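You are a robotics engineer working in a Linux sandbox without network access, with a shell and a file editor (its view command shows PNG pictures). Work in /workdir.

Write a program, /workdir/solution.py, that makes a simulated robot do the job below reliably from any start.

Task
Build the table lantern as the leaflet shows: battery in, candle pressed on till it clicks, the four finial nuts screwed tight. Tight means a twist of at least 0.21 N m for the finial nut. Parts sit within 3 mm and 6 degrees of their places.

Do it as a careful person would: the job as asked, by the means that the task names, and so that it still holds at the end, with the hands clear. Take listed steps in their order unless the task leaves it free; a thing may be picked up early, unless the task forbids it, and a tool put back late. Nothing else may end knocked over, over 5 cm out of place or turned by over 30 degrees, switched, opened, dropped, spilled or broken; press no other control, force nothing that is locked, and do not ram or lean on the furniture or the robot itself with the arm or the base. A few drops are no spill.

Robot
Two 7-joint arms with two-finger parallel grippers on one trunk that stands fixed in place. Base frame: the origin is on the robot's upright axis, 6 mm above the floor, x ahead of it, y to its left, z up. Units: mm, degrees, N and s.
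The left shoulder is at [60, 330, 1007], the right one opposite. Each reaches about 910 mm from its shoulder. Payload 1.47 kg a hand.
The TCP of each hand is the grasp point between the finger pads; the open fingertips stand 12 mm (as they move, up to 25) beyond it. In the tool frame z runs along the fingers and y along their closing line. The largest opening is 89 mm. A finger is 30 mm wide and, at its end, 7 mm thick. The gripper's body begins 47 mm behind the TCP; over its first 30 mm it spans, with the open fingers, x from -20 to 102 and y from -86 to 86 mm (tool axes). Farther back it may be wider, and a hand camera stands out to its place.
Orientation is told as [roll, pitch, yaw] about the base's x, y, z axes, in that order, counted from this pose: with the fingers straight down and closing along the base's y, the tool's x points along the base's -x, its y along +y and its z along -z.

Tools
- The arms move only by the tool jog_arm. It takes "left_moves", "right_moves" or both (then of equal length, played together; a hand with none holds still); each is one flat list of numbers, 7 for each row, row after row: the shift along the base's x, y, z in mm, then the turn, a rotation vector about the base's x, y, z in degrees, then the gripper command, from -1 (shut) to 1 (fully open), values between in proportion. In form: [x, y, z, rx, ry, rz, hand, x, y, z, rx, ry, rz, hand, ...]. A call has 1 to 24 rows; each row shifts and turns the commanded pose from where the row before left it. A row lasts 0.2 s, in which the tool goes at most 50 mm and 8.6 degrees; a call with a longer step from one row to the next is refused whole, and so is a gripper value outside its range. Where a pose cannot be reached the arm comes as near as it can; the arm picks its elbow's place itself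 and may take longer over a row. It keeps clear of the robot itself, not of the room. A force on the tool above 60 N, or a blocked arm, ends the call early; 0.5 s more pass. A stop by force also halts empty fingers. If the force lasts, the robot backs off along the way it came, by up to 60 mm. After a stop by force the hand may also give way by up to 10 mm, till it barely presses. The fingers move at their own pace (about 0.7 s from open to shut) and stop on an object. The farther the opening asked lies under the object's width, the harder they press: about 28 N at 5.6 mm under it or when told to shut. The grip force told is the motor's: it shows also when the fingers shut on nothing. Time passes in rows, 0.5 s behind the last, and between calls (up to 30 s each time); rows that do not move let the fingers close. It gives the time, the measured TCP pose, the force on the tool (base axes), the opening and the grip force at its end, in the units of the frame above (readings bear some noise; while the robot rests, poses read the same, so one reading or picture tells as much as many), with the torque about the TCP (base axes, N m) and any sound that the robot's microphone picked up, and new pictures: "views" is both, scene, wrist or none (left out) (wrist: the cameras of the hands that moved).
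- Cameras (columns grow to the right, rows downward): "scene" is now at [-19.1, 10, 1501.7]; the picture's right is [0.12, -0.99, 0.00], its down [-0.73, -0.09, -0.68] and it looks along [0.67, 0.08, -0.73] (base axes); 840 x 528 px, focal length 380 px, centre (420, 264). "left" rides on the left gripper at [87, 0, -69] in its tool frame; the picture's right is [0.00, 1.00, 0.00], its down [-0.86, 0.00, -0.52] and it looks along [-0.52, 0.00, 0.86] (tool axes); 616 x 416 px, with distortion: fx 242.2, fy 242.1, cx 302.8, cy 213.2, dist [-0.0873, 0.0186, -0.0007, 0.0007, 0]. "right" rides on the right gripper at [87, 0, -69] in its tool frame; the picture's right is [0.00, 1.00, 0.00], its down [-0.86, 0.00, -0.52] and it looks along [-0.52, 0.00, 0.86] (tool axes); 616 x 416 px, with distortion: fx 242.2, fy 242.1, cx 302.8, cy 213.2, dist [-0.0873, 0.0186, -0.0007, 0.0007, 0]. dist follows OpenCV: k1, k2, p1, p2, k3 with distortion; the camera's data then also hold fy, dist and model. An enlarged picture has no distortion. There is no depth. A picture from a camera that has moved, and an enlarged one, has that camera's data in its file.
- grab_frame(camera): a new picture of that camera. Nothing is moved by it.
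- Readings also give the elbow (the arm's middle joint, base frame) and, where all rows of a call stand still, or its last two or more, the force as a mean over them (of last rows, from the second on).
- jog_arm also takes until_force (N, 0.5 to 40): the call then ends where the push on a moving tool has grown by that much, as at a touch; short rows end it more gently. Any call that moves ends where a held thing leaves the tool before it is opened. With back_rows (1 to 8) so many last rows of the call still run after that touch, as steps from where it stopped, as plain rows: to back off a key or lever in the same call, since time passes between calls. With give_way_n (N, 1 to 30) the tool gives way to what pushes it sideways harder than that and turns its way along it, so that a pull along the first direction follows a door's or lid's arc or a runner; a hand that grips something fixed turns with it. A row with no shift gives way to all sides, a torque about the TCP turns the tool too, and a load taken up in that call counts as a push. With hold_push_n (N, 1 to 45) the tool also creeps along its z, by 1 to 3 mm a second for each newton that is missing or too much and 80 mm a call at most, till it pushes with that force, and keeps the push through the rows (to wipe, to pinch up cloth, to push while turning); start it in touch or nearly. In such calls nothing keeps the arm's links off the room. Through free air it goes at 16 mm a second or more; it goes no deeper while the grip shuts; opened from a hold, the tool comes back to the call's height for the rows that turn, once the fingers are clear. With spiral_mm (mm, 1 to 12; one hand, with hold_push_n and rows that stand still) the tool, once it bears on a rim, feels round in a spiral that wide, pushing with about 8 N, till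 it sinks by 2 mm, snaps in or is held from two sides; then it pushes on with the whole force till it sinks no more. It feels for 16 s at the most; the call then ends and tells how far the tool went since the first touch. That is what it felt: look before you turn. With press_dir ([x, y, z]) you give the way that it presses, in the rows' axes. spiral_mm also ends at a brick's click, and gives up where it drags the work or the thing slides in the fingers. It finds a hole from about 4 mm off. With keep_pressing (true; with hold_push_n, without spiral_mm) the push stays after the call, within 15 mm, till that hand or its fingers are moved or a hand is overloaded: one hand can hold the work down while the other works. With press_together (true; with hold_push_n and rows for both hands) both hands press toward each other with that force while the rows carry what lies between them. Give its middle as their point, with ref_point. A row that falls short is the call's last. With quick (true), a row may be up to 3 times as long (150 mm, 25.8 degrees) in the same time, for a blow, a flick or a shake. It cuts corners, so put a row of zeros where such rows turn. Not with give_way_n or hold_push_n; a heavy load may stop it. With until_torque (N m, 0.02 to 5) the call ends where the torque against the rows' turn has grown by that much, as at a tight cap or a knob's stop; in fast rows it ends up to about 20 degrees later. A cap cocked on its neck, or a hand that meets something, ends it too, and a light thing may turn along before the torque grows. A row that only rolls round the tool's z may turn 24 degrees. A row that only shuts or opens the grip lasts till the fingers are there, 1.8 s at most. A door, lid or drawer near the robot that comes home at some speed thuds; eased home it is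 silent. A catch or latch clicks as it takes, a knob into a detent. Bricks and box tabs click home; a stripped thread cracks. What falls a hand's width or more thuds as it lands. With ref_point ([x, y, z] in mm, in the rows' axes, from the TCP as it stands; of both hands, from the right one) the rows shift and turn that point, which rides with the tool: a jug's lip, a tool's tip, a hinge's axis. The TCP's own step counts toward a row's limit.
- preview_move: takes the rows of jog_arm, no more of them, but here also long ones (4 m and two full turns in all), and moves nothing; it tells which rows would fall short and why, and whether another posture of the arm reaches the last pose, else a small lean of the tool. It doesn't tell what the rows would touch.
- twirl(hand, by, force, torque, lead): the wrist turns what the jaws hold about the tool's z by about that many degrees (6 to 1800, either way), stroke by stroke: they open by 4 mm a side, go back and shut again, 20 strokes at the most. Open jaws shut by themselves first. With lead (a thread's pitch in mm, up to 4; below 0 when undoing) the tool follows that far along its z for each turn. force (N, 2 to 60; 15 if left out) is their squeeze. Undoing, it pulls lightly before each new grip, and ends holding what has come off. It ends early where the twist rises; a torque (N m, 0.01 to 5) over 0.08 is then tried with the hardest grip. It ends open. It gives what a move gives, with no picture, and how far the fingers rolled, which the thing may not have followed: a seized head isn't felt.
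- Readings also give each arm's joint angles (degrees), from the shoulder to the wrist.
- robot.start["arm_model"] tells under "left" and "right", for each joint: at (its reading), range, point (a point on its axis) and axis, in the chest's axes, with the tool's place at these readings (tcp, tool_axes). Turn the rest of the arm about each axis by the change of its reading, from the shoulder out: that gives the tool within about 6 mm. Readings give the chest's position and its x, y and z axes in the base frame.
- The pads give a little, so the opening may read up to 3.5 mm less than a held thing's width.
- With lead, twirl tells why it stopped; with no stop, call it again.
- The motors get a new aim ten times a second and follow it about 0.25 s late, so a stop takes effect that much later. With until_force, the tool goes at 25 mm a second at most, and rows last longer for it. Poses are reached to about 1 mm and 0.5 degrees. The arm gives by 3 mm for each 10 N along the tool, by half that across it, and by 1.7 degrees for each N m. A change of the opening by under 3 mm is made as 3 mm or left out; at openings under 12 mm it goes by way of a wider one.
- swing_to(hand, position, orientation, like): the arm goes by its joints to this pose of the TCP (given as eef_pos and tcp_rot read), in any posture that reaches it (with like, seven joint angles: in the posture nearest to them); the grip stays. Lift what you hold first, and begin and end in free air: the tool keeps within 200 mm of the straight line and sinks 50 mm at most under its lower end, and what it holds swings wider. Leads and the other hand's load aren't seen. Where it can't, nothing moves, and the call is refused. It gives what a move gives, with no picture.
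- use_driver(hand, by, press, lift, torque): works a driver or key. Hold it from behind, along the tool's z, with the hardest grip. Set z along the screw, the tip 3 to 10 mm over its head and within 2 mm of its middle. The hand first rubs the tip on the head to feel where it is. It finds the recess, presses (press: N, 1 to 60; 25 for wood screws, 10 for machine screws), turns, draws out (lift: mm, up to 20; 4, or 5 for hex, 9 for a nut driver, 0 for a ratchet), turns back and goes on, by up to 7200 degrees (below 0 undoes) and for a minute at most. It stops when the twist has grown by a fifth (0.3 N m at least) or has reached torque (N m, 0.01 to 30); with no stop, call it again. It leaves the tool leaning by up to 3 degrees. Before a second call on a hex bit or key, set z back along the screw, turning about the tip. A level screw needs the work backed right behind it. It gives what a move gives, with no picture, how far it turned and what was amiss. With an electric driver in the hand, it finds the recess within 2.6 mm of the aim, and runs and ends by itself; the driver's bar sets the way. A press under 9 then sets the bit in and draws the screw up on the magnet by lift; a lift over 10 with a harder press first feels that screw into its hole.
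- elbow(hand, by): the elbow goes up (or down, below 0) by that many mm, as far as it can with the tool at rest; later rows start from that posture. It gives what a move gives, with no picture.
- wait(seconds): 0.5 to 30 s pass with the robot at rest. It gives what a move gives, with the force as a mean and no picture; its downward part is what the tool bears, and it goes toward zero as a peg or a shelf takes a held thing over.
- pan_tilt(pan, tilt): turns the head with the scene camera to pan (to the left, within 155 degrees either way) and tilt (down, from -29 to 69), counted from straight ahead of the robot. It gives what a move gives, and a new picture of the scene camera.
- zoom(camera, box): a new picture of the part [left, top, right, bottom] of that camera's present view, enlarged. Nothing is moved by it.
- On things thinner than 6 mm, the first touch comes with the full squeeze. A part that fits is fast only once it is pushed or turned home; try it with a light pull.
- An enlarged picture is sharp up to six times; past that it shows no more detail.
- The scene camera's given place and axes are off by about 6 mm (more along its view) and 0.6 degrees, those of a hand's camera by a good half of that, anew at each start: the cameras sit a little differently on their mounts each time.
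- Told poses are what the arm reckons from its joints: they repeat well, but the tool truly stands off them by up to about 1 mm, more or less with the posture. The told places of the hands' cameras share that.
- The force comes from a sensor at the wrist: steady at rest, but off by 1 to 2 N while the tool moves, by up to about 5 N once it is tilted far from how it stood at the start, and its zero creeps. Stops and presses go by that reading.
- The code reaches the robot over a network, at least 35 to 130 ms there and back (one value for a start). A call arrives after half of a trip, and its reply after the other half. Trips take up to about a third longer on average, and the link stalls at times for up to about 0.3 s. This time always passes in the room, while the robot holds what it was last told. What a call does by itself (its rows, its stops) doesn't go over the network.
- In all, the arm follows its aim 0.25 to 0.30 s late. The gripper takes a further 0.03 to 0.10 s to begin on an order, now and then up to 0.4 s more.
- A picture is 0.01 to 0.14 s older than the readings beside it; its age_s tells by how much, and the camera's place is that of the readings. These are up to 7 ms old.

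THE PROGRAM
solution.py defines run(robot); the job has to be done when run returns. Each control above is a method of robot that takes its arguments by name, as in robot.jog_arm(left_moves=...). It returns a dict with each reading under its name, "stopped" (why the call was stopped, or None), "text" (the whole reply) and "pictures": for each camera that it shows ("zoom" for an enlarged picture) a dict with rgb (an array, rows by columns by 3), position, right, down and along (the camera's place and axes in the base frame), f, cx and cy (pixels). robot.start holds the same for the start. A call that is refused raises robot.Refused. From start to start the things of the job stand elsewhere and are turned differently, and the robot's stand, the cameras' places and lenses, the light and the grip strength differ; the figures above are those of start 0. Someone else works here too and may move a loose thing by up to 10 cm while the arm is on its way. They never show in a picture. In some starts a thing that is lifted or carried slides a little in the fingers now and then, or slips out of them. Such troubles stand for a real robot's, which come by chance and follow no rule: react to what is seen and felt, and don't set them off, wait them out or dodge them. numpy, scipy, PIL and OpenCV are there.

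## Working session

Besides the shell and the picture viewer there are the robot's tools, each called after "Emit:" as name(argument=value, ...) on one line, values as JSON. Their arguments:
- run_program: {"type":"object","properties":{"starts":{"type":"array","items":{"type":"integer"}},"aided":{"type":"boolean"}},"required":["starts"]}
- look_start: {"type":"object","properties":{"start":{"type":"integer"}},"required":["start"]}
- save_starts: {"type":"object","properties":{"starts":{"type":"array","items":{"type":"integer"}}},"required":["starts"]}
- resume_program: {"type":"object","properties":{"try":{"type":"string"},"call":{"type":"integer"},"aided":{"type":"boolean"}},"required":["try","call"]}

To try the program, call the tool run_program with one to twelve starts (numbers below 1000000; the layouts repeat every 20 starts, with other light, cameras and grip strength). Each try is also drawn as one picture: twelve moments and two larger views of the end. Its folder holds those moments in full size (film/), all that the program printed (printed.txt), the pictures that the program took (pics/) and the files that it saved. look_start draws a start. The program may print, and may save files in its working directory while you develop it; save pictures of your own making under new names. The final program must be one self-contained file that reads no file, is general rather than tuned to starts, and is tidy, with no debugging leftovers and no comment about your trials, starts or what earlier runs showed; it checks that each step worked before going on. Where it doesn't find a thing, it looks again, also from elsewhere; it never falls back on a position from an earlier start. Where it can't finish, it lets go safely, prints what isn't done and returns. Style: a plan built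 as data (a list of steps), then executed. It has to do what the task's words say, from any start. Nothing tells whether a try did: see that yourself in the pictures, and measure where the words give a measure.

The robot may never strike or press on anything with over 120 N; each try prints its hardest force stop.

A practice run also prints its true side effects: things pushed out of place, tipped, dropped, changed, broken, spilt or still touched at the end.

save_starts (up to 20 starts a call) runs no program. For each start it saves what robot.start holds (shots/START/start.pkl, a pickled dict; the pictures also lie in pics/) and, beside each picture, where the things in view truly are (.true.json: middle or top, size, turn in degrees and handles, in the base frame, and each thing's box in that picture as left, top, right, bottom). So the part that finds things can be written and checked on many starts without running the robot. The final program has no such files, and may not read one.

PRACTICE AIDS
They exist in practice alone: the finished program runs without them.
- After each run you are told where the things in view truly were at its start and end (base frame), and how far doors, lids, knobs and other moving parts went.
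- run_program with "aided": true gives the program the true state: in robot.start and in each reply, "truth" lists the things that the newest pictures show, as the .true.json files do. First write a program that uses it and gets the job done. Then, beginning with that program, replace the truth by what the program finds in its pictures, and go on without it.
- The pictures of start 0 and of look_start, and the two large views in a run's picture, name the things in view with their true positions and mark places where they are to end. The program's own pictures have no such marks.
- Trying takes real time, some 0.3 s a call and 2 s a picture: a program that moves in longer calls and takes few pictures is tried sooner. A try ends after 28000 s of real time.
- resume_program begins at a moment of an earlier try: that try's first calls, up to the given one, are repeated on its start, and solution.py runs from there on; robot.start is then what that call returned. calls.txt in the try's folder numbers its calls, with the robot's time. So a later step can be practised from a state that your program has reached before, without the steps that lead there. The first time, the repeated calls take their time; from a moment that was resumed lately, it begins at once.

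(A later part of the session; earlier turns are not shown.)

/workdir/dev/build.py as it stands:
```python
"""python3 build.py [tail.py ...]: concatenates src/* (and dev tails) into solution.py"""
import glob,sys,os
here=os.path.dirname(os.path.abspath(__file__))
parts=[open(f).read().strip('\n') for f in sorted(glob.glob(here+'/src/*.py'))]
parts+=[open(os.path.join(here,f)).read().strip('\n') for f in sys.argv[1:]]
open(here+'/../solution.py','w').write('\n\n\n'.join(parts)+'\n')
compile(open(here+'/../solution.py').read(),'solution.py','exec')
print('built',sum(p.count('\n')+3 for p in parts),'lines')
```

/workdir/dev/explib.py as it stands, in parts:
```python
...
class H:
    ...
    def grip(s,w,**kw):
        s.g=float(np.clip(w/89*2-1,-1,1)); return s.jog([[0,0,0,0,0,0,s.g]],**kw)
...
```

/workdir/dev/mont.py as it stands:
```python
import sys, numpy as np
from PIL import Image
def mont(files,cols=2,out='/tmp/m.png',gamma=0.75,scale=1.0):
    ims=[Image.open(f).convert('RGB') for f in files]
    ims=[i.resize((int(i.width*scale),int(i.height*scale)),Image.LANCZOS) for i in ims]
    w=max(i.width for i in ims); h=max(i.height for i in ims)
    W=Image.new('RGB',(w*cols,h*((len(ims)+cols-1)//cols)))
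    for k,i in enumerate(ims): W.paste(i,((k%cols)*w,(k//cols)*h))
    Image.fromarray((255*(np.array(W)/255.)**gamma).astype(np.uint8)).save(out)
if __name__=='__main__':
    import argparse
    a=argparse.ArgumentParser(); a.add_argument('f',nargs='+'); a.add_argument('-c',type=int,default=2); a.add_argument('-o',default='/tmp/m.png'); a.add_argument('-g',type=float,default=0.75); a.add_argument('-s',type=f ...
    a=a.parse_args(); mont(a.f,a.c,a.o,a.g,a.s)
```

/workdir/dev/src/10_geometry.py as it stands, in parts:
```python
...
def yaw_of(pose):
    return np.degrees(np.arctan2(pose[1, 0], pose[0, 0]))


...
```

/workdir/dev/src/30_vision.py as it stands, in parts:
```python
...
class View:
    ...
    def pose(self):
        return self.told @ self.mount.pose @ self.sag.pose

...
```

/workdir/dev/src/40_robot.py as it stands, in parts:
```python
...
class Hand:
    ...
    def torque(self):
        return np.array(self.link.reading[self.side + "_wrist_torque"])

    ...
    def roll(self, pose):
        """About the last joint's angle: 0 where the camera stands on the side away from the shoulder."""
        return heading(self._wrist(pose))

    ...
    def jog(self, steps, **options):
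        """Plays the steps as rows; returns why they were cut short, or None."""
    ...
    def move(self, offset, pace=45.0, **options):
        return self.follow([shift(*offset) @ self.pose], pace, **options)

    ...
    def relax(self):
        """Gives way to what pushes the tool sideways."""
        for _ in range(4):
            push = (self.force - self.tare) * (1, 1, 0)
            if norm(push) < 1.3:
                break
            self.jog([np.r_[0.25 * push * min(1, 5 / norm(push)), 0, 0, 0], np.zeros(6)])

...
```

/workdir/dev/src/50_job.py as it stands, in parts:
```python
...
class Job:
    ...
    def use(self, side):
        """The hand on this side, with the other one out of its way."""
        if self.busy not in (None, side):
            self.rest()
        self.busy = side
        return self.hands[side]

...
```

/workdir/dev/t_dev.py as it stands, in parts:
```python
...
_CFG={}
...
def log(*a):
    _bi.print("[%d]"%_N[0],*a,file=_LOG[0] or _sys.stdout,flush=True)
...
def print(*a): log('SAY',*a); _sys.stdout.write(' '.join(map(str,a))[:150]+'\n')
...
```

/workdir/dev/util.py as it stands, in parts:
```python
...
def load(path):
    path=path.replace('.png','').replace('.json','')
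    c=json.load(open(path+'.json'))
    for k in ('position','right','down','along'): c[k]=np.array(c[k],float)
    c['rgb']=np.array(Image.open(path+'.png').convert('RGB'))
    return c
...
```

```bash
cd /workdir; cat > dev/pic.py <<'E'
"""pic.py RUN CALL [CALL...] [-c N] : montage of the pictures of those calls (my numbering) -> /tmp/m.png"""
import sys,glob,pickle,cv2,argparse,os
sys.path.insert(0,os.path.dirname(__file__))
from mont import mont
a=argparse.ArgumentParser(); a.add_argument('f',nargs='+'); a.add_argument('-c',type=int,default=2); a.add_argument('-g',type=float,default=0.75); a.add_argument('-s',type=float,default=1); a=a.parse_args()
files=[]
for spec in a.f:
    run,calls=spec.split(':'); d=glob.glob('/workdir/runs/'+run)[0]
    want=[c for c in calls.split(',')]
    first=int(open(d+'/log.txt').readline().split(']')[0][1:]) if pickle.load(open(d+'/cfg.pkl','rb')).get('state') else 0
    f=open(d+'/rec.pkl','rb'); i=first; got={}
    try:
        while any(c.isdigit() and c not in got for c in want):
            n,k,r=pickle.load(f)
            if str(i) in want:
                p=f'/tmp/p_{run}_{i}.png'; got[str(i)]=p
                cv2.imwrite(p,cv2.imdecode(list(r['pictures'].values())[0]['rgb'],1)[...,::-1])
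            i+=1
    except EOFError: pass
    files+=[got[c] if c.isdigit() else glob.glob(d+'/dbg_%04d_*'%int(c[1:]))[0] for c in want]
mont(files,a.c,'/tmp/m.png',a.g,a.s)
E
python3 dev/pic.py 030_start10:702 030_start8:783 030_start19:801 030_start8:778 -c 2 -s 1.1 2>&1 | tail -3; python3 - <<'E'
import pickle
for run,lo,hi in (('030_start10',696,704),('030_start8',776,784),('030_start19',795,803)):
    f=open(f'/workdir/runs/{run}/rec.pkl','rb')
    print([(i,n) for i in range(hi) for n,k,r in [pickle.load(f)] if i>=lo])
E
```

```text
[(696, 'wait'), (697, 'grab_frame'), (698, 'grab_frame'), (699, 'jog_arm'), (700, 'jog_arm'), (701, 'swing_to'), (702, 'zoom'), (703, 'jog_arm')]
[(776, 'zoom'), (777, 'wait'), (778, 'grab_frame'), (779, 'grab_frame'), (780, 'jog_arm'), (781, 'jog_arm'), (782, 'swing_to'), (783, 'zoom')]
[(795, 'wait'), (796, 'grab_frame'), (797, 'grab_frame'), (798, 'jog_arm'), (799, 'jog_arm'), (800, 'swing_to'), (801, 'zoom'), (802, 'jog_arm')]
```

View /tmp/m.png

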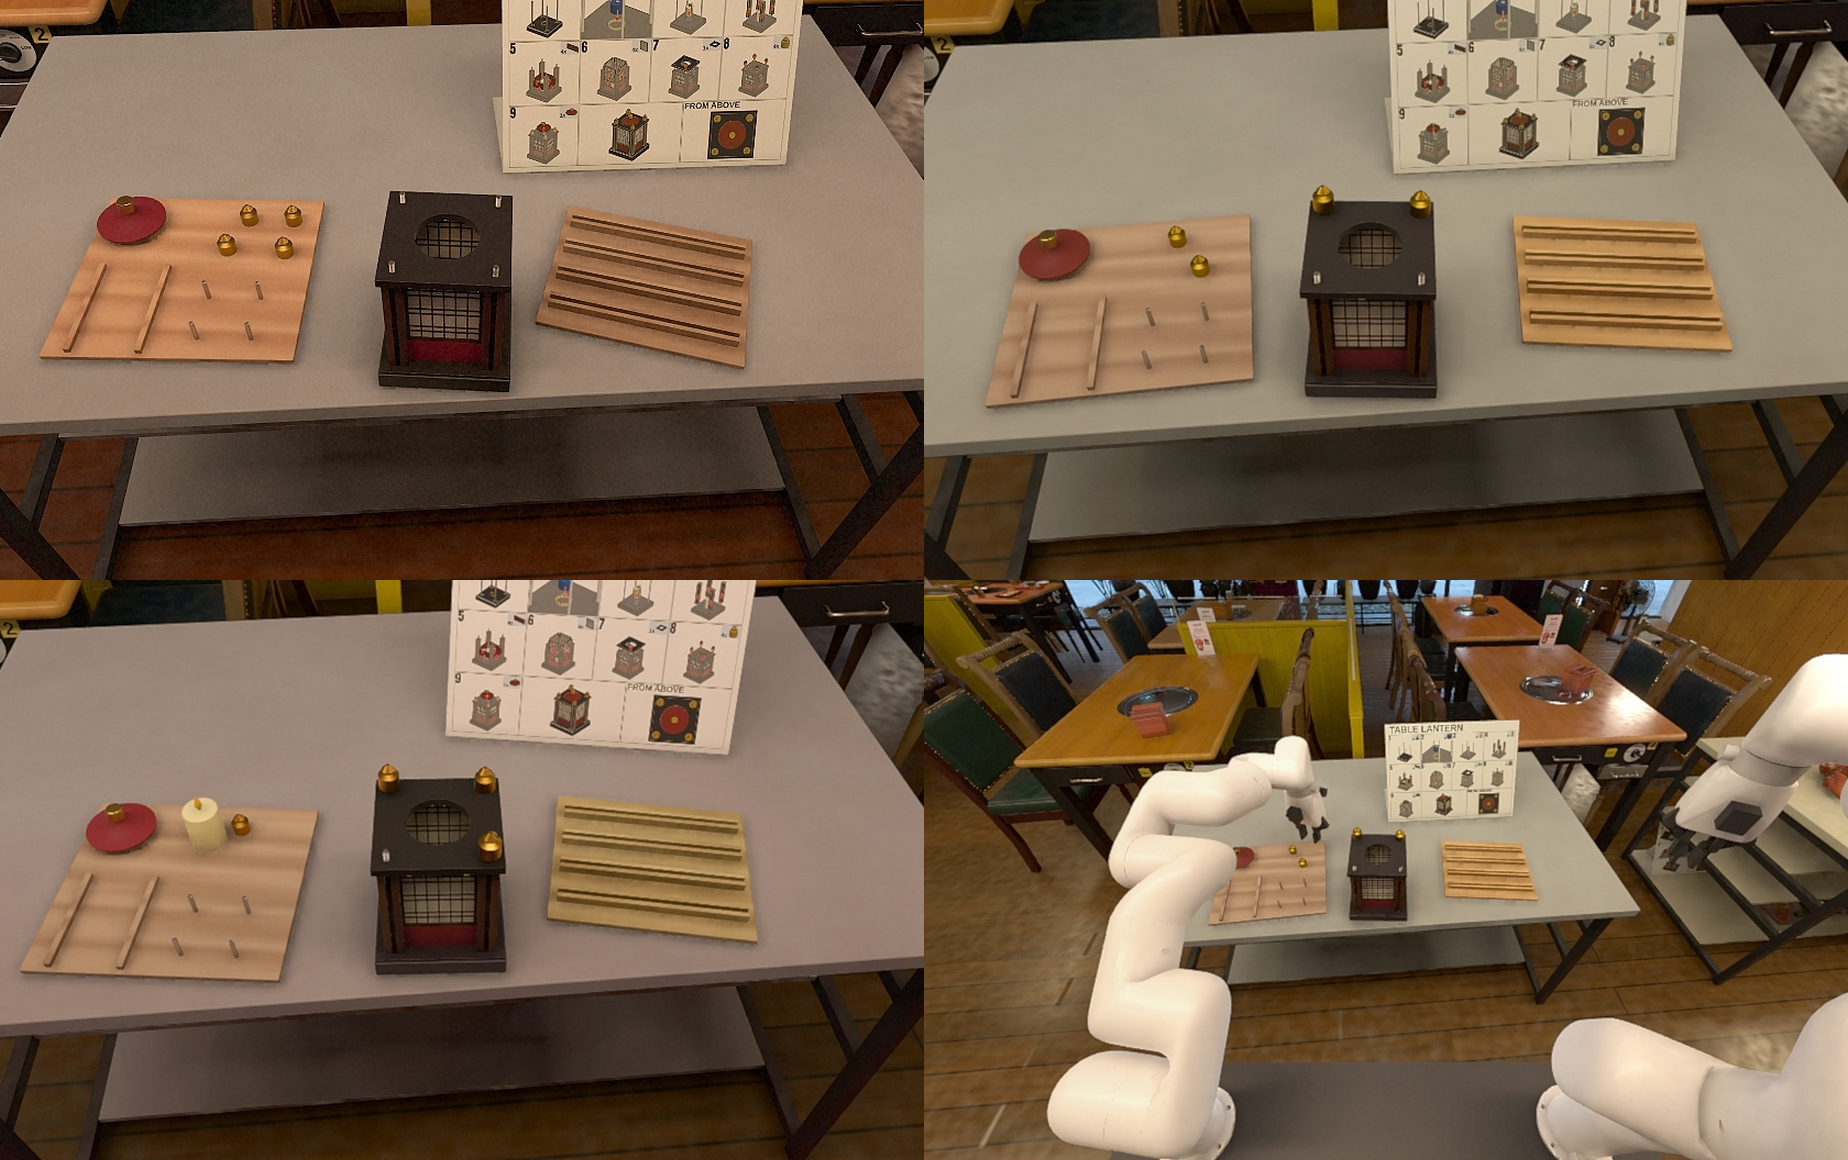

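```bash
cd /workdir; grep twirl runs/030_start14/log.txt | sed 's/  */ /g' | cut -c1-260; cat > dev/c.py <<'E'
def _exp(job):
    h=job.use('left'); h.asked=36
    job.link('pan_tilt',pan=-120,tilt=-20)
    def ang():
        r=job.link('grab_frame',camera='left')
        return {t['name'][-4:]:t['yaw'] for t in r['truth'] if t['centre'][2]>925 or 'base' in t['name']}
    def home():
        b=h.roll(h.pose)+30; h.jog([np.r_[0,0,0,b/10*h.pose[:3,2]]]*10+[np.zeros(6)])
    home(); log('start',ang(),h.pose[:3,3])
    z0=h.pose[2,3]
    for opening in (0,19):
        h.move((0,0,z0+17-h.pose[2,3]),5); home(); h.tare=h.force; t0=h.torque[2]; h.grip(opening); h.relax(); log('w',h.opening)
        h.move((0,0,-12),1,until_force=4); log('touch',h.pose[2,3]-z0)
        for i in range(25):
            p=h.force-h.tare
            if p[2]>38: break
            h.jog([np.r_[0.25*p[:2],-2,0,0,0],np.zeros(6)])
        log('pushed',h.pose[2,3]-z0,h.force,h.opening,h.torque[2]-t0)
        for i in range(12):
            h.jog([np.r_[0,0,0,5*h.pose[:3,2]],np.zeros(6),np.zeros(6)])
            log('X',i,round(yaw_of(h.pose),1),round(h.torque[2]-t0,3),h.force,h.opening,ang() if i%3==2 else '',job.link.sounds)
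        h.jog([np.r_[0,0,4,0,0,0]]*5); h.grip(36); log(ang())
_CFG.update(state="/workdir/runs/030_start14/state_18.pkl",until=0,pre=_exp)
E
cd dev; python3 build.py t_dev.py c.py
```

```text
[666] . twirl l 1 [0. 0. 0.] {'by': 1800, 'force': 20, 'torque': 0.12, 'lead': 1.0} t 1017.0 [638.7, -22.2, 952.6] [-0.1, -0.7, -17.4] F [0.1, 0.3, -0.4] w 35.3 fingers rolled: 1070.0 | strokes: 7
[667] . twirl l 1 [0. 0. 0.] {'by': 1800, 'force': 20, 'torque': 0.12, 'lead': 1.0} t 1085.2 [639.3, -21.2, 949.4] [-0.1, -0.5, -18.0] F [0.2, 0.3, -0.3] w 34.7 fingers rolled: 1080.0 | strokes: 7
[668] . twirl l 1 [0. 0. 0.] {'by': 1800, 'force': 20, 'torque': 0.12, 'lead': 1.0} t 1104.8 [638.9, -21.1, 950.1] [-0.2, 0.8, 136.5] F [0.3, 0.3, -0.4] w 34.4 fingers rolled: 17.0 | strokes: 2 | stopped: the twist at the wrist rose to the torque asked for
built 1604 lines
```

```bash
cd /workdir/dev; wc -l src/*.py; cat src/00_head.py src/10_geometry.py src/20_kit.py; cat c.py
```

```text
   18 src/00_head.py
  234 src/10_geometry.py
  110 src/20_kit.py
  235 src/30_vision.py
  267 src/40_robot.py
  221 src/50_job.py
  162 src/60_take.py
  186 src/70_seat.py
   46 src/90_plan.py
 1479 total
"""Builds the table lantern of the leaflet.

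Every part is found by fitting its shape to the edges in the cameras' pictures. The job is a list of
steps (PLAN); each step is checked by sight and touch before the next one begins.
"""
import itertools
from dataclasses import dataclass
from functools import cached_property, lru_cache

import cv2
import numpy as np
from numpy.linalg import inv, norm
from scipy.spatial import cKDTree
from scipy.spatial.transform import Rotation

CORNERS = [(1, 1), (1, -1), (-1, -1), (-1, 1)]


# ---------------------------------------------------------------- poses (4 x 4, mm and degrees)

UP = np.array([0.0, 0.0, 1.0])
DOWN = np.diag([1.0, -1.0, -1.0, 1.0])


def shift(x=0.0, y=0.0, z=0.0):
    pose = np.eye(4)
    pose[:3, 3] = x, y, z
    return pose


def turn(x=0.0, y=0.0, z=0.0):
    pose = np.eye(4)
    pose[:3, :3] = Rotation.from_rotvec([x, y, z], degrees=True).as_matrix()
    return pose


def from_vector(vector):
    return shift(*vector[:3]) @ turn(*vector[3:])


def to_vector(pose):
    return np.r_[pose[:3, 3], Rotation.from_matrix(pose[:3, :3]).as_rotvec(degrees=True)]


def upright(x, y, z, yaw=0.0):
    return shift(x, y, z) @ turn(z=yaw)


def carry(pose, points):
    return np.asarray(points, float) @ pose[:3, :3].T + pose[:3, 3]


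def yaw_of(pose):
    return np.degrees(np.arctan2(pose[1, 0], pose[0, 0]))


def tilt_of(pose):
    return np.degrees(np.arccos(np.clip(pose[2, 2], -1, 1)))


def wrap(angle, period=360.0):
    return (angle + period / 2) % period - period / 2


def step_between(start, end):
    """The shift and the rotation vector, in the base's axes, that lead from one pose to another."""
    rotation = Rotation.from_matrix(end[:3, :3] @ start[:3, :3].T)
    return np.r_[end[:3, 3] - start[:3, 3], rotation.as_rotvec(degrees=True)]


def stepped(pose, step):
    moved = turn(*step[3:]) @ pose
    moved[:3, 3] = pose[:3, 3] + step[:3]
    return moved


class Unknown:
    """A pose under estimation, with a prior of six standard deviations along its own axes."""

    def __init__(self, pose=None, spread=(0,) * 6):
        self.pose = np.eye(4) if pose is None else pose.copy()
        self.prior = self.pose.copy()
        self.spread = np.array(spread, float)

    def expect(self, spread, pose=None):
        Unknown.__init__(self, self.pose if pose is None else pose, spread)
        return self


# ---------------------------------------------------------------- shapes: edges to look for, solids that hide them

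class Shape:
    def __init__(self, pitch=3.0):
        self.pitch = pitch
        self.edges = np.zeros((0, 7))
        self.cones, self.boxes, self.drums = [], [], []

    def _add(self, points, tangents, weight):
        self.edges = np.r_[self.edges, np.c_[points, tangents, np.full(len(points), weight)]]
        return self

    def _along(self, a, b):
        length = np.linalg.norm(b - a)
        count = max(2, round(length / self.pitch))
        margin = min(0.25, 1.0 / length)
        shares = margin + (1 - 2 * margin) * (np.arange(count) + 0.5) / count
        return a + shares[:, None] * (b - a), np.tile((b - a) / length, (count, 1))

    def line(self, a, b, weight=1.0):
        return self._add(*self._along(np.array(a, float), np.array(b, float)), weight)

    def loop(self, corners, weight=1.0):
        for a, b in zip(corners, corners[1:] + corners[:1]):
            self.line(a, b, weight)
        return self

    def rectangle(self, length, width, z, x=0.0, y=0.0, weight=1.0):
        return self.loop([(x + i * length / 2, y + j * width / 2, z) for i, j in CORNERS], weight)

    def ring(self, radius, z, x=0.0, y=0.0, weight=1.0):
        count = max(14, round(2 * np.pi * radius / self.pitch))
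        angles = 2 * np.pi * np.arange(count) / count
        cos, sin = np.cos(angles), np.sin(angles)
        return self._add(np.c_[x + radius * cos, y + radius * sin, np.full(count, z)], np.c_[-sin, cos, 0 * cos], weight)

    def solid(self, low, high):
        self.boxes.append((np.array(low, float), np.array(high, float)))
        return self

    def block(self, length, width, bottom, top, x=0.0, y=0.0, foot=0.5):
        self.rectangle(length, width, top, x, y).rectangle(length, width, bottom, x, y, foot)
        for i, j in CORNERS:
            self.line((x + i * length / 2, y + j * width / 2, bottom), (x + i * length / 2, y + j * width / 2, top))
        return self.solid((x - length / 2, y - width / 2, bottom), (x + length / 2, y + width / 2, top))

    def lathe(self, profile, x=0.0, y=0.0):
        """A turned body from (radius, height, weight of the edge there) rows, bottom to top."""
        for radius, z, weight in profile:
            if weight:
                self.ring(radius, z, x, y, weight)
        for (r0, z0, _), (r1, z1, _) in zip(profile, profile[1:]):
            if z1 > z0:
                self.cones.append((x, y, r0, z0, r1, z1))
                shares = np.linspace(0, 1, 2 if r0 == r1 else 4)
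                for s, t in zip(shares, shares[1:]):
                    self.drums.append((x, y, r0 + (r1 - r0) * (s if r1 > r0 else t), z0 + (z1 - z0) * s, z0 + (z1 - z0) * t))
        return self

    def include(self, other, pose=np.eye(4)):
        """Adds another shape, upright and turned by quarter turns only."""
        edges = np.c_[carry(pose, other.edges[:, :3]), other.edges[:, 3:6] @ pose[:3, :3].T, other.edges[:, 6]]
        self.edges = np.r_[self.edges, edges]
        for box in other.boxes:
            self.solid(carry(pose, box).min(0), carry(pose, box).max(0))
        rise = pose[2, 3]
        self.cones += [(*carry(pose, (x, y, 0))[:2], r0, z0 + rise, r1, z1 + rise) for x, y, r0, z0, r1, z1 in other.cones]
        self.drums += [(*carry(pose, (x, y, 0))[:2], r, z0 + rise, z1 + rise) for x, y, r, z0, z1 in other.drums]
        return self

    def between(self, low, high):
        """The same solids with only those edges that lie between these two corners."""
        shape = Shape().include(self)
        shape.edges = self.edges[((self.edges[:, :3] > low) & (self.edges[:, :3] < high)).all(1)]
        shape.cones = [(x, y, r0, max(z0, low[2]) if r0 == r1 else z0, r1, z1) for x, y, r0, z0, r1, z1 in self.cones
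                       if low[0] < x < high[0] and low[1] < y < high[1] and low[2] < z1 < high[2]]
        return shape

    def outline(self, eye):
        """Rows of point, tangent and weight: the fixed edges, and the round sides' outlines as seen from eye."""
        rows = [self.edges]
        for x, y, r0, z0, r1, z1 in self.cones:
            cosine = (r0 + (r1 - r0) / (z1 - z0) * (eye[2] - z0)) / max(np.hypot(eye[0] - x, eye[1] - y), 1e-6)
            if abs(cosine) < 0.95 and z1 - z0 > 2.5:
                for side in (-1, 1):
                    angle = np.arctan2(eye[1] - y, eye[0] - x) + side * np.arccos(cosine)
                    out = np.array([np.cos(angle), np.sin(angle), 0.0])
                    points, tangents = self._along(r0 * out + (x, y, z0), r1 * out + (x, y, z1))
                    rows.append(np.c_[points, tangents, np.ones(len(points))])
        return np.concatenate(rows)

    def hides(self, points, eye, grow):
        """Which of the points are hidden from eye by the solids, each made larger by grow."""
        rays = eye - points
        rays[np.abs(rays) < 1e-9] = 1e-9
        hidden = np.zeros(len(points), bool)
        if self.boxes:
            boxes = np.array(self.boxes)[..., None]
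            enter, leave = 0, 1
            for axis in range(3):
                a, b = ((boxes[:, end, axis] + more - points[:, axis]) / rays[:, axis] for end, more in ((0, -grow), (1, grow)))
                enter, leave = np.maximum(enter, np.minimum(a, b)), np.minimum(leave, np.maximum(a, b))
            hidden |= (enter < leave).any(0)
        if self.drums:
            x, y, radius, bottom, top = np.array(self.drums).T[..., None]
            x, y, flat = points[:, 0] - x, points[:, 1] - y, (rays[:, :2] ** 2).sum(1)
            middle = -(x * rays[:, 0] + y * rays[:, 1]) / flat
            half = np.sqrt(np.maximum(middle ** 2 - (x ** 2 + y ** 2 - (radius + grow) ** 2) / flat, 0))
            a, b = (bottom - grow - points[:, 2]) / rays[:, 2], (top + grow - points[:, 2]) / rays[:, 2]
            enter = np.maximum(np.maximum(np.minimum(a, b), middle - half), 0)
            hidden |= (enter < np.minimum(np.minimum(np.maximum(a, b), middle + half), 1)).any(0)
        return hidden

    def gaps(self, points):
        """Each point's distance from the solids."""
        gaps = np.full(len(points), np.inf)
        for low, high in self.boxes:
            gaps = np.minimum(gaps, np.linalg.norm(np.maximum(np.maximum(low - points, points - high), 0), axis=1))
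        for x, y, radius, bottom, top in self.drums:
            across = np.maximum(np.hypot(points[:, 0] - x, points[:, 1] - y) - radius, 0)
            gaps = np.minimum(gaps, np.hypot(across, np.maximum(np.maximum(bottom - points[:, 2], points[:, 2] - top), 0)))
        return gaps

    @cached_property
    def skin(self):
        """Points on the edges and the round sides, for telling how near two shapes come."""
        sides = [self.outline(1e4 * way)[len(self.edges):] for way in np.eye(3)[:2]]
        return np.concatenate([self.edges, *sides])[:, :3]

    @cached_property
    def corners(self):
        return np.array(list(itertools.product(*zip(self.skin.min(0), self.skin.max(0)))))


class Body(Unknown):
    """A shape at a pose in the base frame."""

    def __init__(self, shape, pose=None, spread=(0,) * 6):
        super().__init__(pose, spread)
        self.shape = shape

    @property
    def place(self):
        return self.pose[:3, 3]

    @property
    def corners(self):
        return carry(self.pose, self.shape.corners)

    def gap(self, others, enough=30.0):
        """The distance to the nearest of the other bodies, if it is less than enough."""
        gap = enough
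        for other in others:
            for a, b in ((self, other), (other, self)):
                points = carry(inv(b.pose) @ a.pose, a.shape.skin)
                near = ((points > b.shape.corners[0] - gap) & (points < b.shape.corners[-1] + gap)).all(1)
                if near.any():
                    gap = min(gap, b.shape.gaps(points[near]).min())
        return gap

    def hides(self, points, eye, grow):
        back = inv(self.pose)
        return self.shape.hides(carry(back, points), carry(back, eye), grow)
# ---------------------------------------------------------------- the kit

ROD = 52.0          # the rods stand this far from the base's middle lines
PLATE = 10.0        # thickness of the tray and of the rack


def base_shape():
    shape = Shape(4).block(149, 149, 4, 25.7).rectangle(146.6, 146.6, 30).solid((-73.3, -73.3, 0), (73.3, 73.3, 30))
    shape.include(Shape(2).lathe([(18.5, 30, 0.5), (18.5, 36.5, 1)]).ring(15.5, 36.5))
    for i, j in CORNERS:
        shape.rectangle(23.1, 23.1, 30, i * ROD, j * ROD, 0.5)
        shape.lathe([(3, 30, 0), (3, 187, 0), (2, 188, 0.5)], i * ROD, j * ROD)
    return shape


def post_shape():
    shape = Shape(3).rectangle(7.2, 7.2, 140).solid((-4.3, -4.3, 0), (4.3, 4.3, 140))
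    for i, j in CORNERS:
        shape.block(7.6, 7.6, 0, 140, i * 7.15, j * 7.15, foot=1)
    shape.edges[np.abs(shape.edges[:, 5]) > 0.5, 6] = 0.25
    return shape


def board_shape(height):
    shape = Shape(3).block(91, 5, 0, height, foot=1)
    shape.edges[np.abs(shape.edges[:, 4]) > 0.5, 6] = 3
    return shape


def frame_shape():
    shape = Shape(3).block(136, 136, 0, 10).ring(34.5, 10)
    for i, j in CORNERS:
        shape.ring(3.8, 10, i * ROD, j * ROD)
    return shape


def rack_shape():
    shape = Shape(5).block(218, 249, 0, PLATE)
    for x, side in itertools.product(SLOTS, (-1, 1)):
        shape.include(Shape(12).block(6, 226, PLATE, PLATE + 10, x + 6.25 * side, foot=0))
    return shape


@dataclass(eq=False)
class Kind:
    """A kind of part. Heights count from its underside; a board's x runs along its length."""
    name: str
    shape: Shape
    fold: int           # how many turns about its upright axis leave it as it was (0: it is round)
    store: str          # "tray" or "rack"
    homes: list         # where the kit keeps it in that store
    seats: list         # where it belongs on the base
    gates: tuple        # heights over the seat at which it enters what guides it
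    width: float        # between the pads
    gape: float         # opening with which the fingers come and go
    tips: float         # height of the fingertips that hold it
    shoulder: float     # height up to which the pads bear on it
    leans: tuple        # leans of the tool with which it may be seated
    grips: tuple = ((0, 0),)
    fall: float = 0     # how far it may slide down by itself where the hand cannot follow
    hand: str = "left"


SLOTS = (-75, -25, 25, 75)
RODS = [(ROD, -ROD), (ROD, ROD), (-ROD, -ROD), (-ROD, ROD)]
SIDES = [(ROD, 0, 90), (0, ROD, 0), (0, -ROD, 0), (-ROD, 0, 90)]

BASE = base_shape()
TRAY = Shape(5).block(277, 299, 0, PLATE)
RACK = rack_shape()
BATTERY = Kind("battery", Shape(2).lathe([(15, 0, 0.7), (15, 20, 1)]).ring(5, 21), 0,
               "tray", [shift(117.4, 14.5, PLATE)], [shift(z=30)],
               gates=(6.5,), width=30, gape=42, tips=8, shoulder=20, leans=(0, 3))
CANDLE = Kind("candle", Shape(2).lathe([(22.5, 0, 0.7), (22.5, 55, 1)]).lathe([(1.5, 55, 0), (5, 64.5, 0), (0.6, 79, 0)]), 0,
              "tray", [shift(52.4, 14.5, PLATE)], [shift(z=30)],
              gates=(6.5,), width=45, gape=58, tips=26, shoulder=55, leans=(0, 3))
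POST = Kind("post", post_shape(), 4,
            "tray", [shift(x, y, PLATE) for x in (-104.1, -39.1) for y in (-95, -30)], [shift(x, y, 26) for x, y in RODS],
            gates=(162, 149, 4), width=22, gape=38, tips=110, shoulder=140, leans=(0, 5, 10, 15, 20, 25))
SKIRT = Kind("skirt board", board_shape(36), 2,
             "rack", [upright(x, 62, PLATE, 90) for x in SLOTS], [upright(x, y, 30, yaw) for x, y, yaw in SIDES],
             gates=(136,), width=5, gape=20, tips=20, shoulder=36, leans=(0, 4, 8), grips=((11, 0),), fall=52, hand="right")
PANEL = Kind("lattice panel", board_shape(99), 2,
             "rack", [upright(x, -62, PLATE, 90) for x in SLOTS], [upright(x, y, 66, yaw) for x, y, yaw in SIDES],
             gates=(100,), width=5, gape=20, tips=78, shoulder=99, leans=(0, 5, 10, 15, 20, 25), hand="right")
FRAME = Kind("top frame", frame_shape(), 4,
             "tray", [shift(-57.6, 78, PLATE + 8)], [shift(z=166)],
             gates=(22, 9), width=37.4, gape=52, tips=-4, shoulder=10, leans=(0, 5), grips=((0, 49.3), (0, -49.3)))
NUT = Kind("finial nut", Shape(1.5).lathe([(11.5, 0, 0.7), (11.5, 15, 1), (6, 18.5, 0), (7.5, 22, 1), (2, 28, 1)]), 0,
           "tray", [shift(x, y, PLATE) for x in (41.4, 101.4) for y in (-116, -56)], [shift(x, y, 176) for x, y in RODS],
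           gates=(12,), width=23, gape=36, tips=3, shoulder=15, leans=(0,))
ROOF = Kind("roof", Shape(3).lathe([(33.5, 0, 0), (33.5, 8, 0), (45, 8, 0.7), (45, 10.5, 1), (8, 28, 0), (11, 28, 0.6), (11, 44, 1)]), 0,
            "tray", [shift(92.4, 102, PLATE)], [shift(z=168)],
            gates=(8,), width=22, gape=38, tips=29.5, shoulder=44, leans=(0, 4, 8, 12))
KINDS = [BATTERY, CANDLE, POST, SKIRT, PANEL, FRAME, NUT, ROOF]


def stocked(store, shape):
    """The tray or the rack with all its parts at home, as one shape."""
    whole = Shape().include(shape)
    for kind in KINDS:
        for home in kind.homes if kind.store == store else []:
            whole.include(kind.shape, home)
    return whole


class Part(Body):
    def __init__(self, kind, pose):
        super().__init__(kind.shape, pose)
        self.kind = kind
def _exp(job):
    h=job.use('left'); h.asked=36
    job.link('pan_tilt',pan=-120,tilt=-20)
    def ang():
        r=job.link('grab_frame',camera='left')
        return {t['name'][-4:]:t['yaw'] for t in r['truth'] if t['centre'][2]>925 or 'base' in t['name']}
    def home():
        b=h.roll(h.pose)+30; h.jog([np.r_[0,0,0,b/10*h.pose[:3,2]]]*10+[np.zeros(6)])
    home(); log('start',ang(),h.pose[:3,3])
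    z0=h.pose[2,3]
    for opening in (0,19):
        h.move((0,0,z0+17-h.pose[2,3]),5); home(); h.tare=h.force; t0=h.torque[2]; h.grip(opening); h.relax(); log('w',h.opening)
        h.move((0,0,-12),1,until_force=4); log('touch',h.pose[2,3]-z0)
        for i in range(25):
            p=h.force-h.tare
            if p[2]>38: break
            h.jog([np.r_[0.25*p[:2],-2,0,0,0],np.zeros(6)])
        log('pushed',h.pose[2,3]-z0,h.force,h.opening,h.torque[2]-t0)
        for i in range(12):
            h.jog([np.r_[0,0,0,5*h.pose[:3,2]],np.zeros(6),np.zeros(6)])
            log('X',i,round(yaw_of(h.pose),1),round(h.torque[2]-t0,3),h.force,h.opening,ang() if i%3==2 else '',job.link.sounds)
        h.jog([np.r_[0,0,4,0,0,0]]*5); h.grip(36); log(ang())
_CFG.update(state="/workdir/runs/030_start14/state_18.pkl",until=0,pre=_exp)
```

```bash
cd /workdir/dev; cat src/30_vision.py
```

```text
# ---------------------------------------------------------------- seeing: edge search and edge fit

SHAPE_ERROR = 0.15


class View:
    """An enlarged (undistorted) picture. Its true pose is told pose, then mount error, then the arm's sag."""

    def __init__(self, picture, mount, screens=()):
        self.told = camera_pose(picture)
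        self.mount, self.sag, self.screens = mount, Unknown(), list(screens)
        self.focal = picture["f"]
        self.centre = np.array([picture["cx"], picture["cy"]]) - 0.5
        self.rgb = np.asarray(picture["rgb"], np.float32)
        self.size = np.array(self.rgb.shape[1::-1])
        self.tones = np.log(self.rgb + 30)
        smooth = cv2.GaussianBlur(self.tones, (0, 0), 1.0)
        self.grain = max(0.0025, float(np.median(norm(smooth[:, 2:] - smooth[:, :-2], axis=2))) / 2)
        self._maps = {}

    @property
    def pose(self):
        return self.told @ self.mount.pose @ self.sag.pose

    def pixels(self, points):
        seen = carry(inv(self.pose), points)
        return self.centre + self.focal * seen[..., :2] / np.maximum(seen[..., 2:], 1.0)

    def scale(self, point):
        """Pixels for each mm at this point."""
        return self.focal / max(carry(inv(self.pose), point)[2], 30.0)

    def inside(self, pixels, margin=3):
        return ((pixels > margin) & (pixels < self.size - 1 - margin)).all(-1)

    def normals(self, points, tangents):
        along = self.pixels(points + 0.1 * tangents) - self.pixels(points)
        return along[:, ::-1] * (1, -1) / np.maximum(norm(along, axis=1, keepdims=True), 1e-9)

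    def facing(self, body, most=3000, framed=False):
        """At most so many of the body's edge rows, in its own frame, that it does not hide itself."""
        eye = carry(inv(body.pose), self.pose[:3, 3])
        rows = body.shape.outline(eye)
        rows = rows[rows[:, 6] > 0]
        if framed:
            rows = rows[self.inside(self.pixels(carry(body.pose, rows[:, :3])))]
        rows = rows[::1 + len(rows) // most]
        return rows[~body.shape.hides(rows[:, :3], eye, -0.25)]

    def unhidden(self, body, rows, others):
        points, eye = carry(body.pose, rows[:, :3]), self.pose[:3, 3]
        hidden = np.zeros(len(rows), bool)
        for other in others:
            if other is not body:
                hidden |= other.hides(points, eye, -0.25)
        for screen in self.screens:
            hidden |= screen.hides(points, eye, 0.0)
        return rows[~hidden]

    def visible(self, body, others=()):
        """The body's edge rows that are in the picture and that nothing known hides."""
        return self.unhidden(body, self.facing(body, framed=True), others)

    def edges_near(self, points, tangents, reach):
        """Along each point's normal: the normal, and the places and strengths of the four strongest edges."""
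        centres, normals = self.pixels(points), self.normals(points, tangents)
        offsets = np.arange(-np.ceil(reach) - 3, np.ceil(reach) + 3.1, 0.5, dtype=np.float32)
        profile = 0
        for side in (-2.4, -1.2, 0, 1.2, 2.4):
            spots = (centres + side * normals[:, ::-1] * (1, -1))[:, None] + offsets[:, None] * normals[:, None]
            profile = profile + cv2.remap(self.rgb, spots.astype(np.float32), None, cv2.INTER_LINEAR,
                                          borderMode=cv2.BORDER_REPLICATE) / 5
        profile = cv2.GaussianBlur(profile, (9, 1), 1.5)
        level = (profile[:, 2:] + profile[:, :-2]) / 2 + 30
        slope = norm(profile[:, 2:] - profile[:, :-2], axis=2)
        before, here, after = slope[:, :-2], slope[:, 1:-1], slope[:, 2:]
        contrast = np.where((here > before) & (here >= after), here / level.mean(2)[:, 1:-1], 0)
        places = offsets[2:-2] + 0.25 * (before - after) / np.minimum(before - 2 * here + after, -1e-9)
        best = np.argsort(-contrast, axis=1)[:, :4]
        contrast, places = np.take_along_axis(contrast, best, 1), np.take_along_axis(places, best, 1)
        strength = contrast ** 2 / (contrast ** 2 + (4 * self.grain) ** 2)
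        strength *= np.sqrt(contrast / np.maximum(contrast[:, :1], 1e-9))
        return normals, (normals * centres).sum(1, keepdims=True) + places, strength

    def edge_maps(self, slack):
        """For twelve directions of the normal: how clear an edge lies within slack pixels."""
        slack = int(np.clip(round(slack), 1, 12))
        if slack not in self._maps:
            smooth = cv2.GaussianBlur(self.tones, (0, 0), 1.0)
            across, down = (cv2.Sobel(smooth, -1, *order, scale=1 / 8) for order in ((1, 0), (0, 1)))
            xx, xy, yy = (cv2.GaussianBlur((a * b).sum(2), (0, 0), 1.0)
                          for a, b in ((across, across), (across, down), (down, down)))
            energy = xx + yy + (4 * self.grain) ** 2
            disc = cv2.getStructuringElement(cv2.MORPH_ELLIPSE, (2 * slack - 1,) * 2)
            maps = []
            for angle in np.arange(12) * np.pi / 6:
                match = np.maximum(((xx - yy) * np.cos(angle) + 2 * xy * np.sin(angle)) / energy, 0) ** 3
                maps.append(cv2.GaussianBlur(cv2.dilate(match.astype(np.float32), disc), (0, 0), 0.5 * slack))
            self._maps[slack] = np.array(maps)
        return self._maps[slack]

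    def colour(self, points):
        """The median colour at those of the points that are in the picture, or None."""
        pixels = self.pixels(points)
        pixels = np.round(pixels[self.inside(pixels, 0)]).astype(int)
        return np.median(self.rgb[pixels[:, 1], pixels[:, 0]], 0) if len(pixels) else None


def camera_pose(picture):
    pose = shift(*picture["position"])
    pose[:3, :3] = Rotation.from_matrix(np.c_[picture["right"], picture["down"], picture["along"]]).as_matrix()
    return pose


def search(view, shape, poses, reach, pitch, others=(), keep=4):
    """The best matches, as (score, pose), among the given poses shifted level by up to reach (x and y)."""
    reach = np.broadcast_to(reach, 2)
    counts = np.ceil(reach / (12 * pitch)).astype(int)
    half = reach / counts
    grids = [np.arange(-round(h / pitch), round(h / pitch) + 1) * pitch for h in half]
    shifts = np.array([(x, y, 0) for x in grids[0] for y in grids[1]])
    tiles = [(2 * np.array(cell) + 1) * half - reach for cell in np.ndindex(*counts)]
    maps = view.edge_maps(0.7 * pitch * view.scale(poses[0][:3, 3]))
    matches = []
    for pose, tile in itertools.product(poses, tiles):
        body = Body(shape, shift(*tile) @ pose)
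        if not view.inside(view.pixels(body.corners.mean(0)), -half.max() * view.scale(body.place) - 60):
            continue
        whole = view.facing(body, most=400)
        rows = view.unhidden(body, whole, others)
        if len(rows) < 8:
            continue
        full = max(rows[:, 6].sum(), 0.5 * whole[:, 6].sum()) / rows[:, 6].sum()
        points = carry(body.pose, rows[:, :3])
        normals = view.normals(points, rows[:, 3:6] @ body.pose[:3, :3].T)
        bins = np.round(np.arctan2(normals[:, 1], normals[:, 0]) * 12 / np.pi).astype(int) % 12
        pixels = view.pixels(points + shifts[:, None])
        framed = view.inside(pixels, 0)
        columns, lines = np.moveaxis(np.round(pixels * framed[..., None]).astype(int), -1, 0)
        scores = np.where(framed, maps[bins, lines, columns], 0.25) @ rows[:, 6] / rows[:, 6].sum() / full
        for index in np.argsort(-scores)[:6]:
            matches.append((scores[index], shift(*shifts[index]) @ body.pose))
    best = []
    for score, pose in sorted(matches, key=lambda match: -match[0]):
        apart = (norm(carry(pose, shape.corners) - carry(other, shape.corners), axis=1).max() for _, other in best)
        if all(distance > 3 * pitch for distance in apart):
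            best.append((score, pose))
            if len(best) == keep:
                break
    return best


def lever(points):
    """How points move for each mm and degree of a small step of their frame."""
    moves = np.zeros((len(points), 3, 6))
    moves[:, :, :3] = np.eye(3)
    moves[:, :, 3:] = np.radians(np.cross(np.eye(3), points[:, None]).transpose(0, 2, 1))
    return moves


def fit(views, bodies, others=(), slack=3.0, cameras=()):
    """Adjusts the bodies, the views' sags and the given cameras' mounts till the bodies' edges lie on the pictures'."""
    unknowns = {id(u): u for u in [*bodies, *(c.mount for c in cameras), *(v.sag for v in views)] if u.spread.any()}
    slots = {key: slice(6 * i, 6 * i + 6) for i, key in enumerate(unknowns)}
    spread = np.maximum(np.concatenate([u.spread for u in unknowns.values()]), 1e-5)
    for share in (1, 0.55, 0.3, 0.15, 0.08, 0):
        sightings = []
        for view, body in itertools.product(views, bodies):
            rows = view.visible(body, [*bodies, *others])
            if len(rows) >= 4:
                points = carry(body.pose, rows[:, :3])
                blur = max(0.8, share * slack * view.scale(points.mean(0)))
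                found = view.edges_near(points, rows[:, 3:6] @ body.pose[:3, :3].T, min(2.5 * blur, 40))
                sightings.append((view, body, rows, blur, *found))
        for _ in range(4):
            matrix = np.diag(spread ** -2)
            vector = -np.concatenate([to_vector(inv(u.prior) @ u.pose) for u in unknowns.values()]) / spread ** 2
            for view, body, rows, blur, normals, places, strength in sightings:
                relative = inv(view.pose) @ body.pose
                seen = carry(relative, rows[:, :3])
                flat = seen[:, :2] / seen[:, 2:]
                misses = places - (normals * (view.centre + view.focal * flat)).sum(1, keepdims=True)
                likely = strength * np.exp(-0.5 * (misses / blur) ** 2)
                likely /= likely.sum(1, keepdims=True) + 0.15
                miss = (likely * misses).sum(1) / np.maximum(likely.sum(1), 1e-9)
                variance = (0.5 * blur) ** 2 + (SHAPE_ERROR * view.focal / seen[:, 2]) ** 2
                weight = rows[:, 6] * likely.sum(1) / (1 + len(rows) / 30) / variance
                pull = view.focal / seen[:, 2:] * np.c_[normals, -(normals * flat).sum(1)]
                jacobian = np.zeros((len(rows), len(spread)))
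                of_camera = -np.einsum("ni,nij->nj", pull, lever(seen))
                of_body = np.einsum("ni,nij->nj", pull @ relative[:3, :3], lever(rows[:, :3]))
                for unknown, block in ((body, of_body), (view.mount, of_camera), (view.sag, of_camera)):
                    if id(unknown) in slots:
                        jacobian[:, slots[id(unknown)]] = block
                matrix += jacobian.T @ (weight[:, None] * jacobian)
                vector += jacobian.T @ (weight * miss)
            change = np.linalg.solve(matrix, vector)
            for key, unknown in unknowns.items():
                unknown.pose = unknown.pose @ from_vector(change[slots[key]])


def support(views, body, others=(), least=0.25):
    """The share of the body's visible edges that the pictures confirm; low where under least of it is in view."""
    confirmed, expected, whole = 0.0, 0.0, 0.0
    for view in views:
        rows = view.visible(body, others)
        whole = max(whole, view.facing(body)[:, 6].sum())
        if len(rows) >= 4:
            points = carry(body.pose, rows[:, :3])
            leeway = max(1.0, 0.35 * view.scale(points.mean(0)))
            normals, places, strength = view.edges_near(points, rows[:, 3:6] @ body.pose[:3, :3].T, 2 * leeway)
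            misses = places - (normals * view.pixels(points)).sum(1, keepdims=True)
            confirmed += rows[:, 6] @ (strength * np.exp(-0.5 * (misses / leeway) ** 2)).max(1)
            expected += rows[:, 6].sum()
    return confirmed / max(expected, least * whole, 1e-9)


def track(views, body, others, reach, swing, spread, rises=(0,)):
    """Looks for the body within reach mm and swing degrees of its pose and moves it to the best match.

    Returns the support for that match."""
    pitch = float(np.clip(reach / 8, 1, 3))
    step = np.degrees(1.5 * pitch / norm(body.shape.corners[-1, :2] - body.shape.corners[0, :2]) * 2)
    angles = np.linspace(-swing, swing, 1 + 2 * int(np.ceil(swing / step)))
    poses = [shift(z=rise) @ body.pose @ turn(z=angle) for angle in angles for rise in rises]
    others = [other for other in others if other is not body]
    trials = []
    matches = search(views[0], body.shape, poses, reach, pitch, others, keep=2)
    for score, pose in matches:
        if score > 0.8 * matches[0][0]:
            trial = Body(body.shape, pose, spread)
            fit(views, [trial], others, slack=1.5 * pitch)
            trials.append((support(views, trial, others), trial.pose))
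    share, body.pose = max(trials, key=lambda trial: trial[0], default=(0.0, body.pose))
    return share
```

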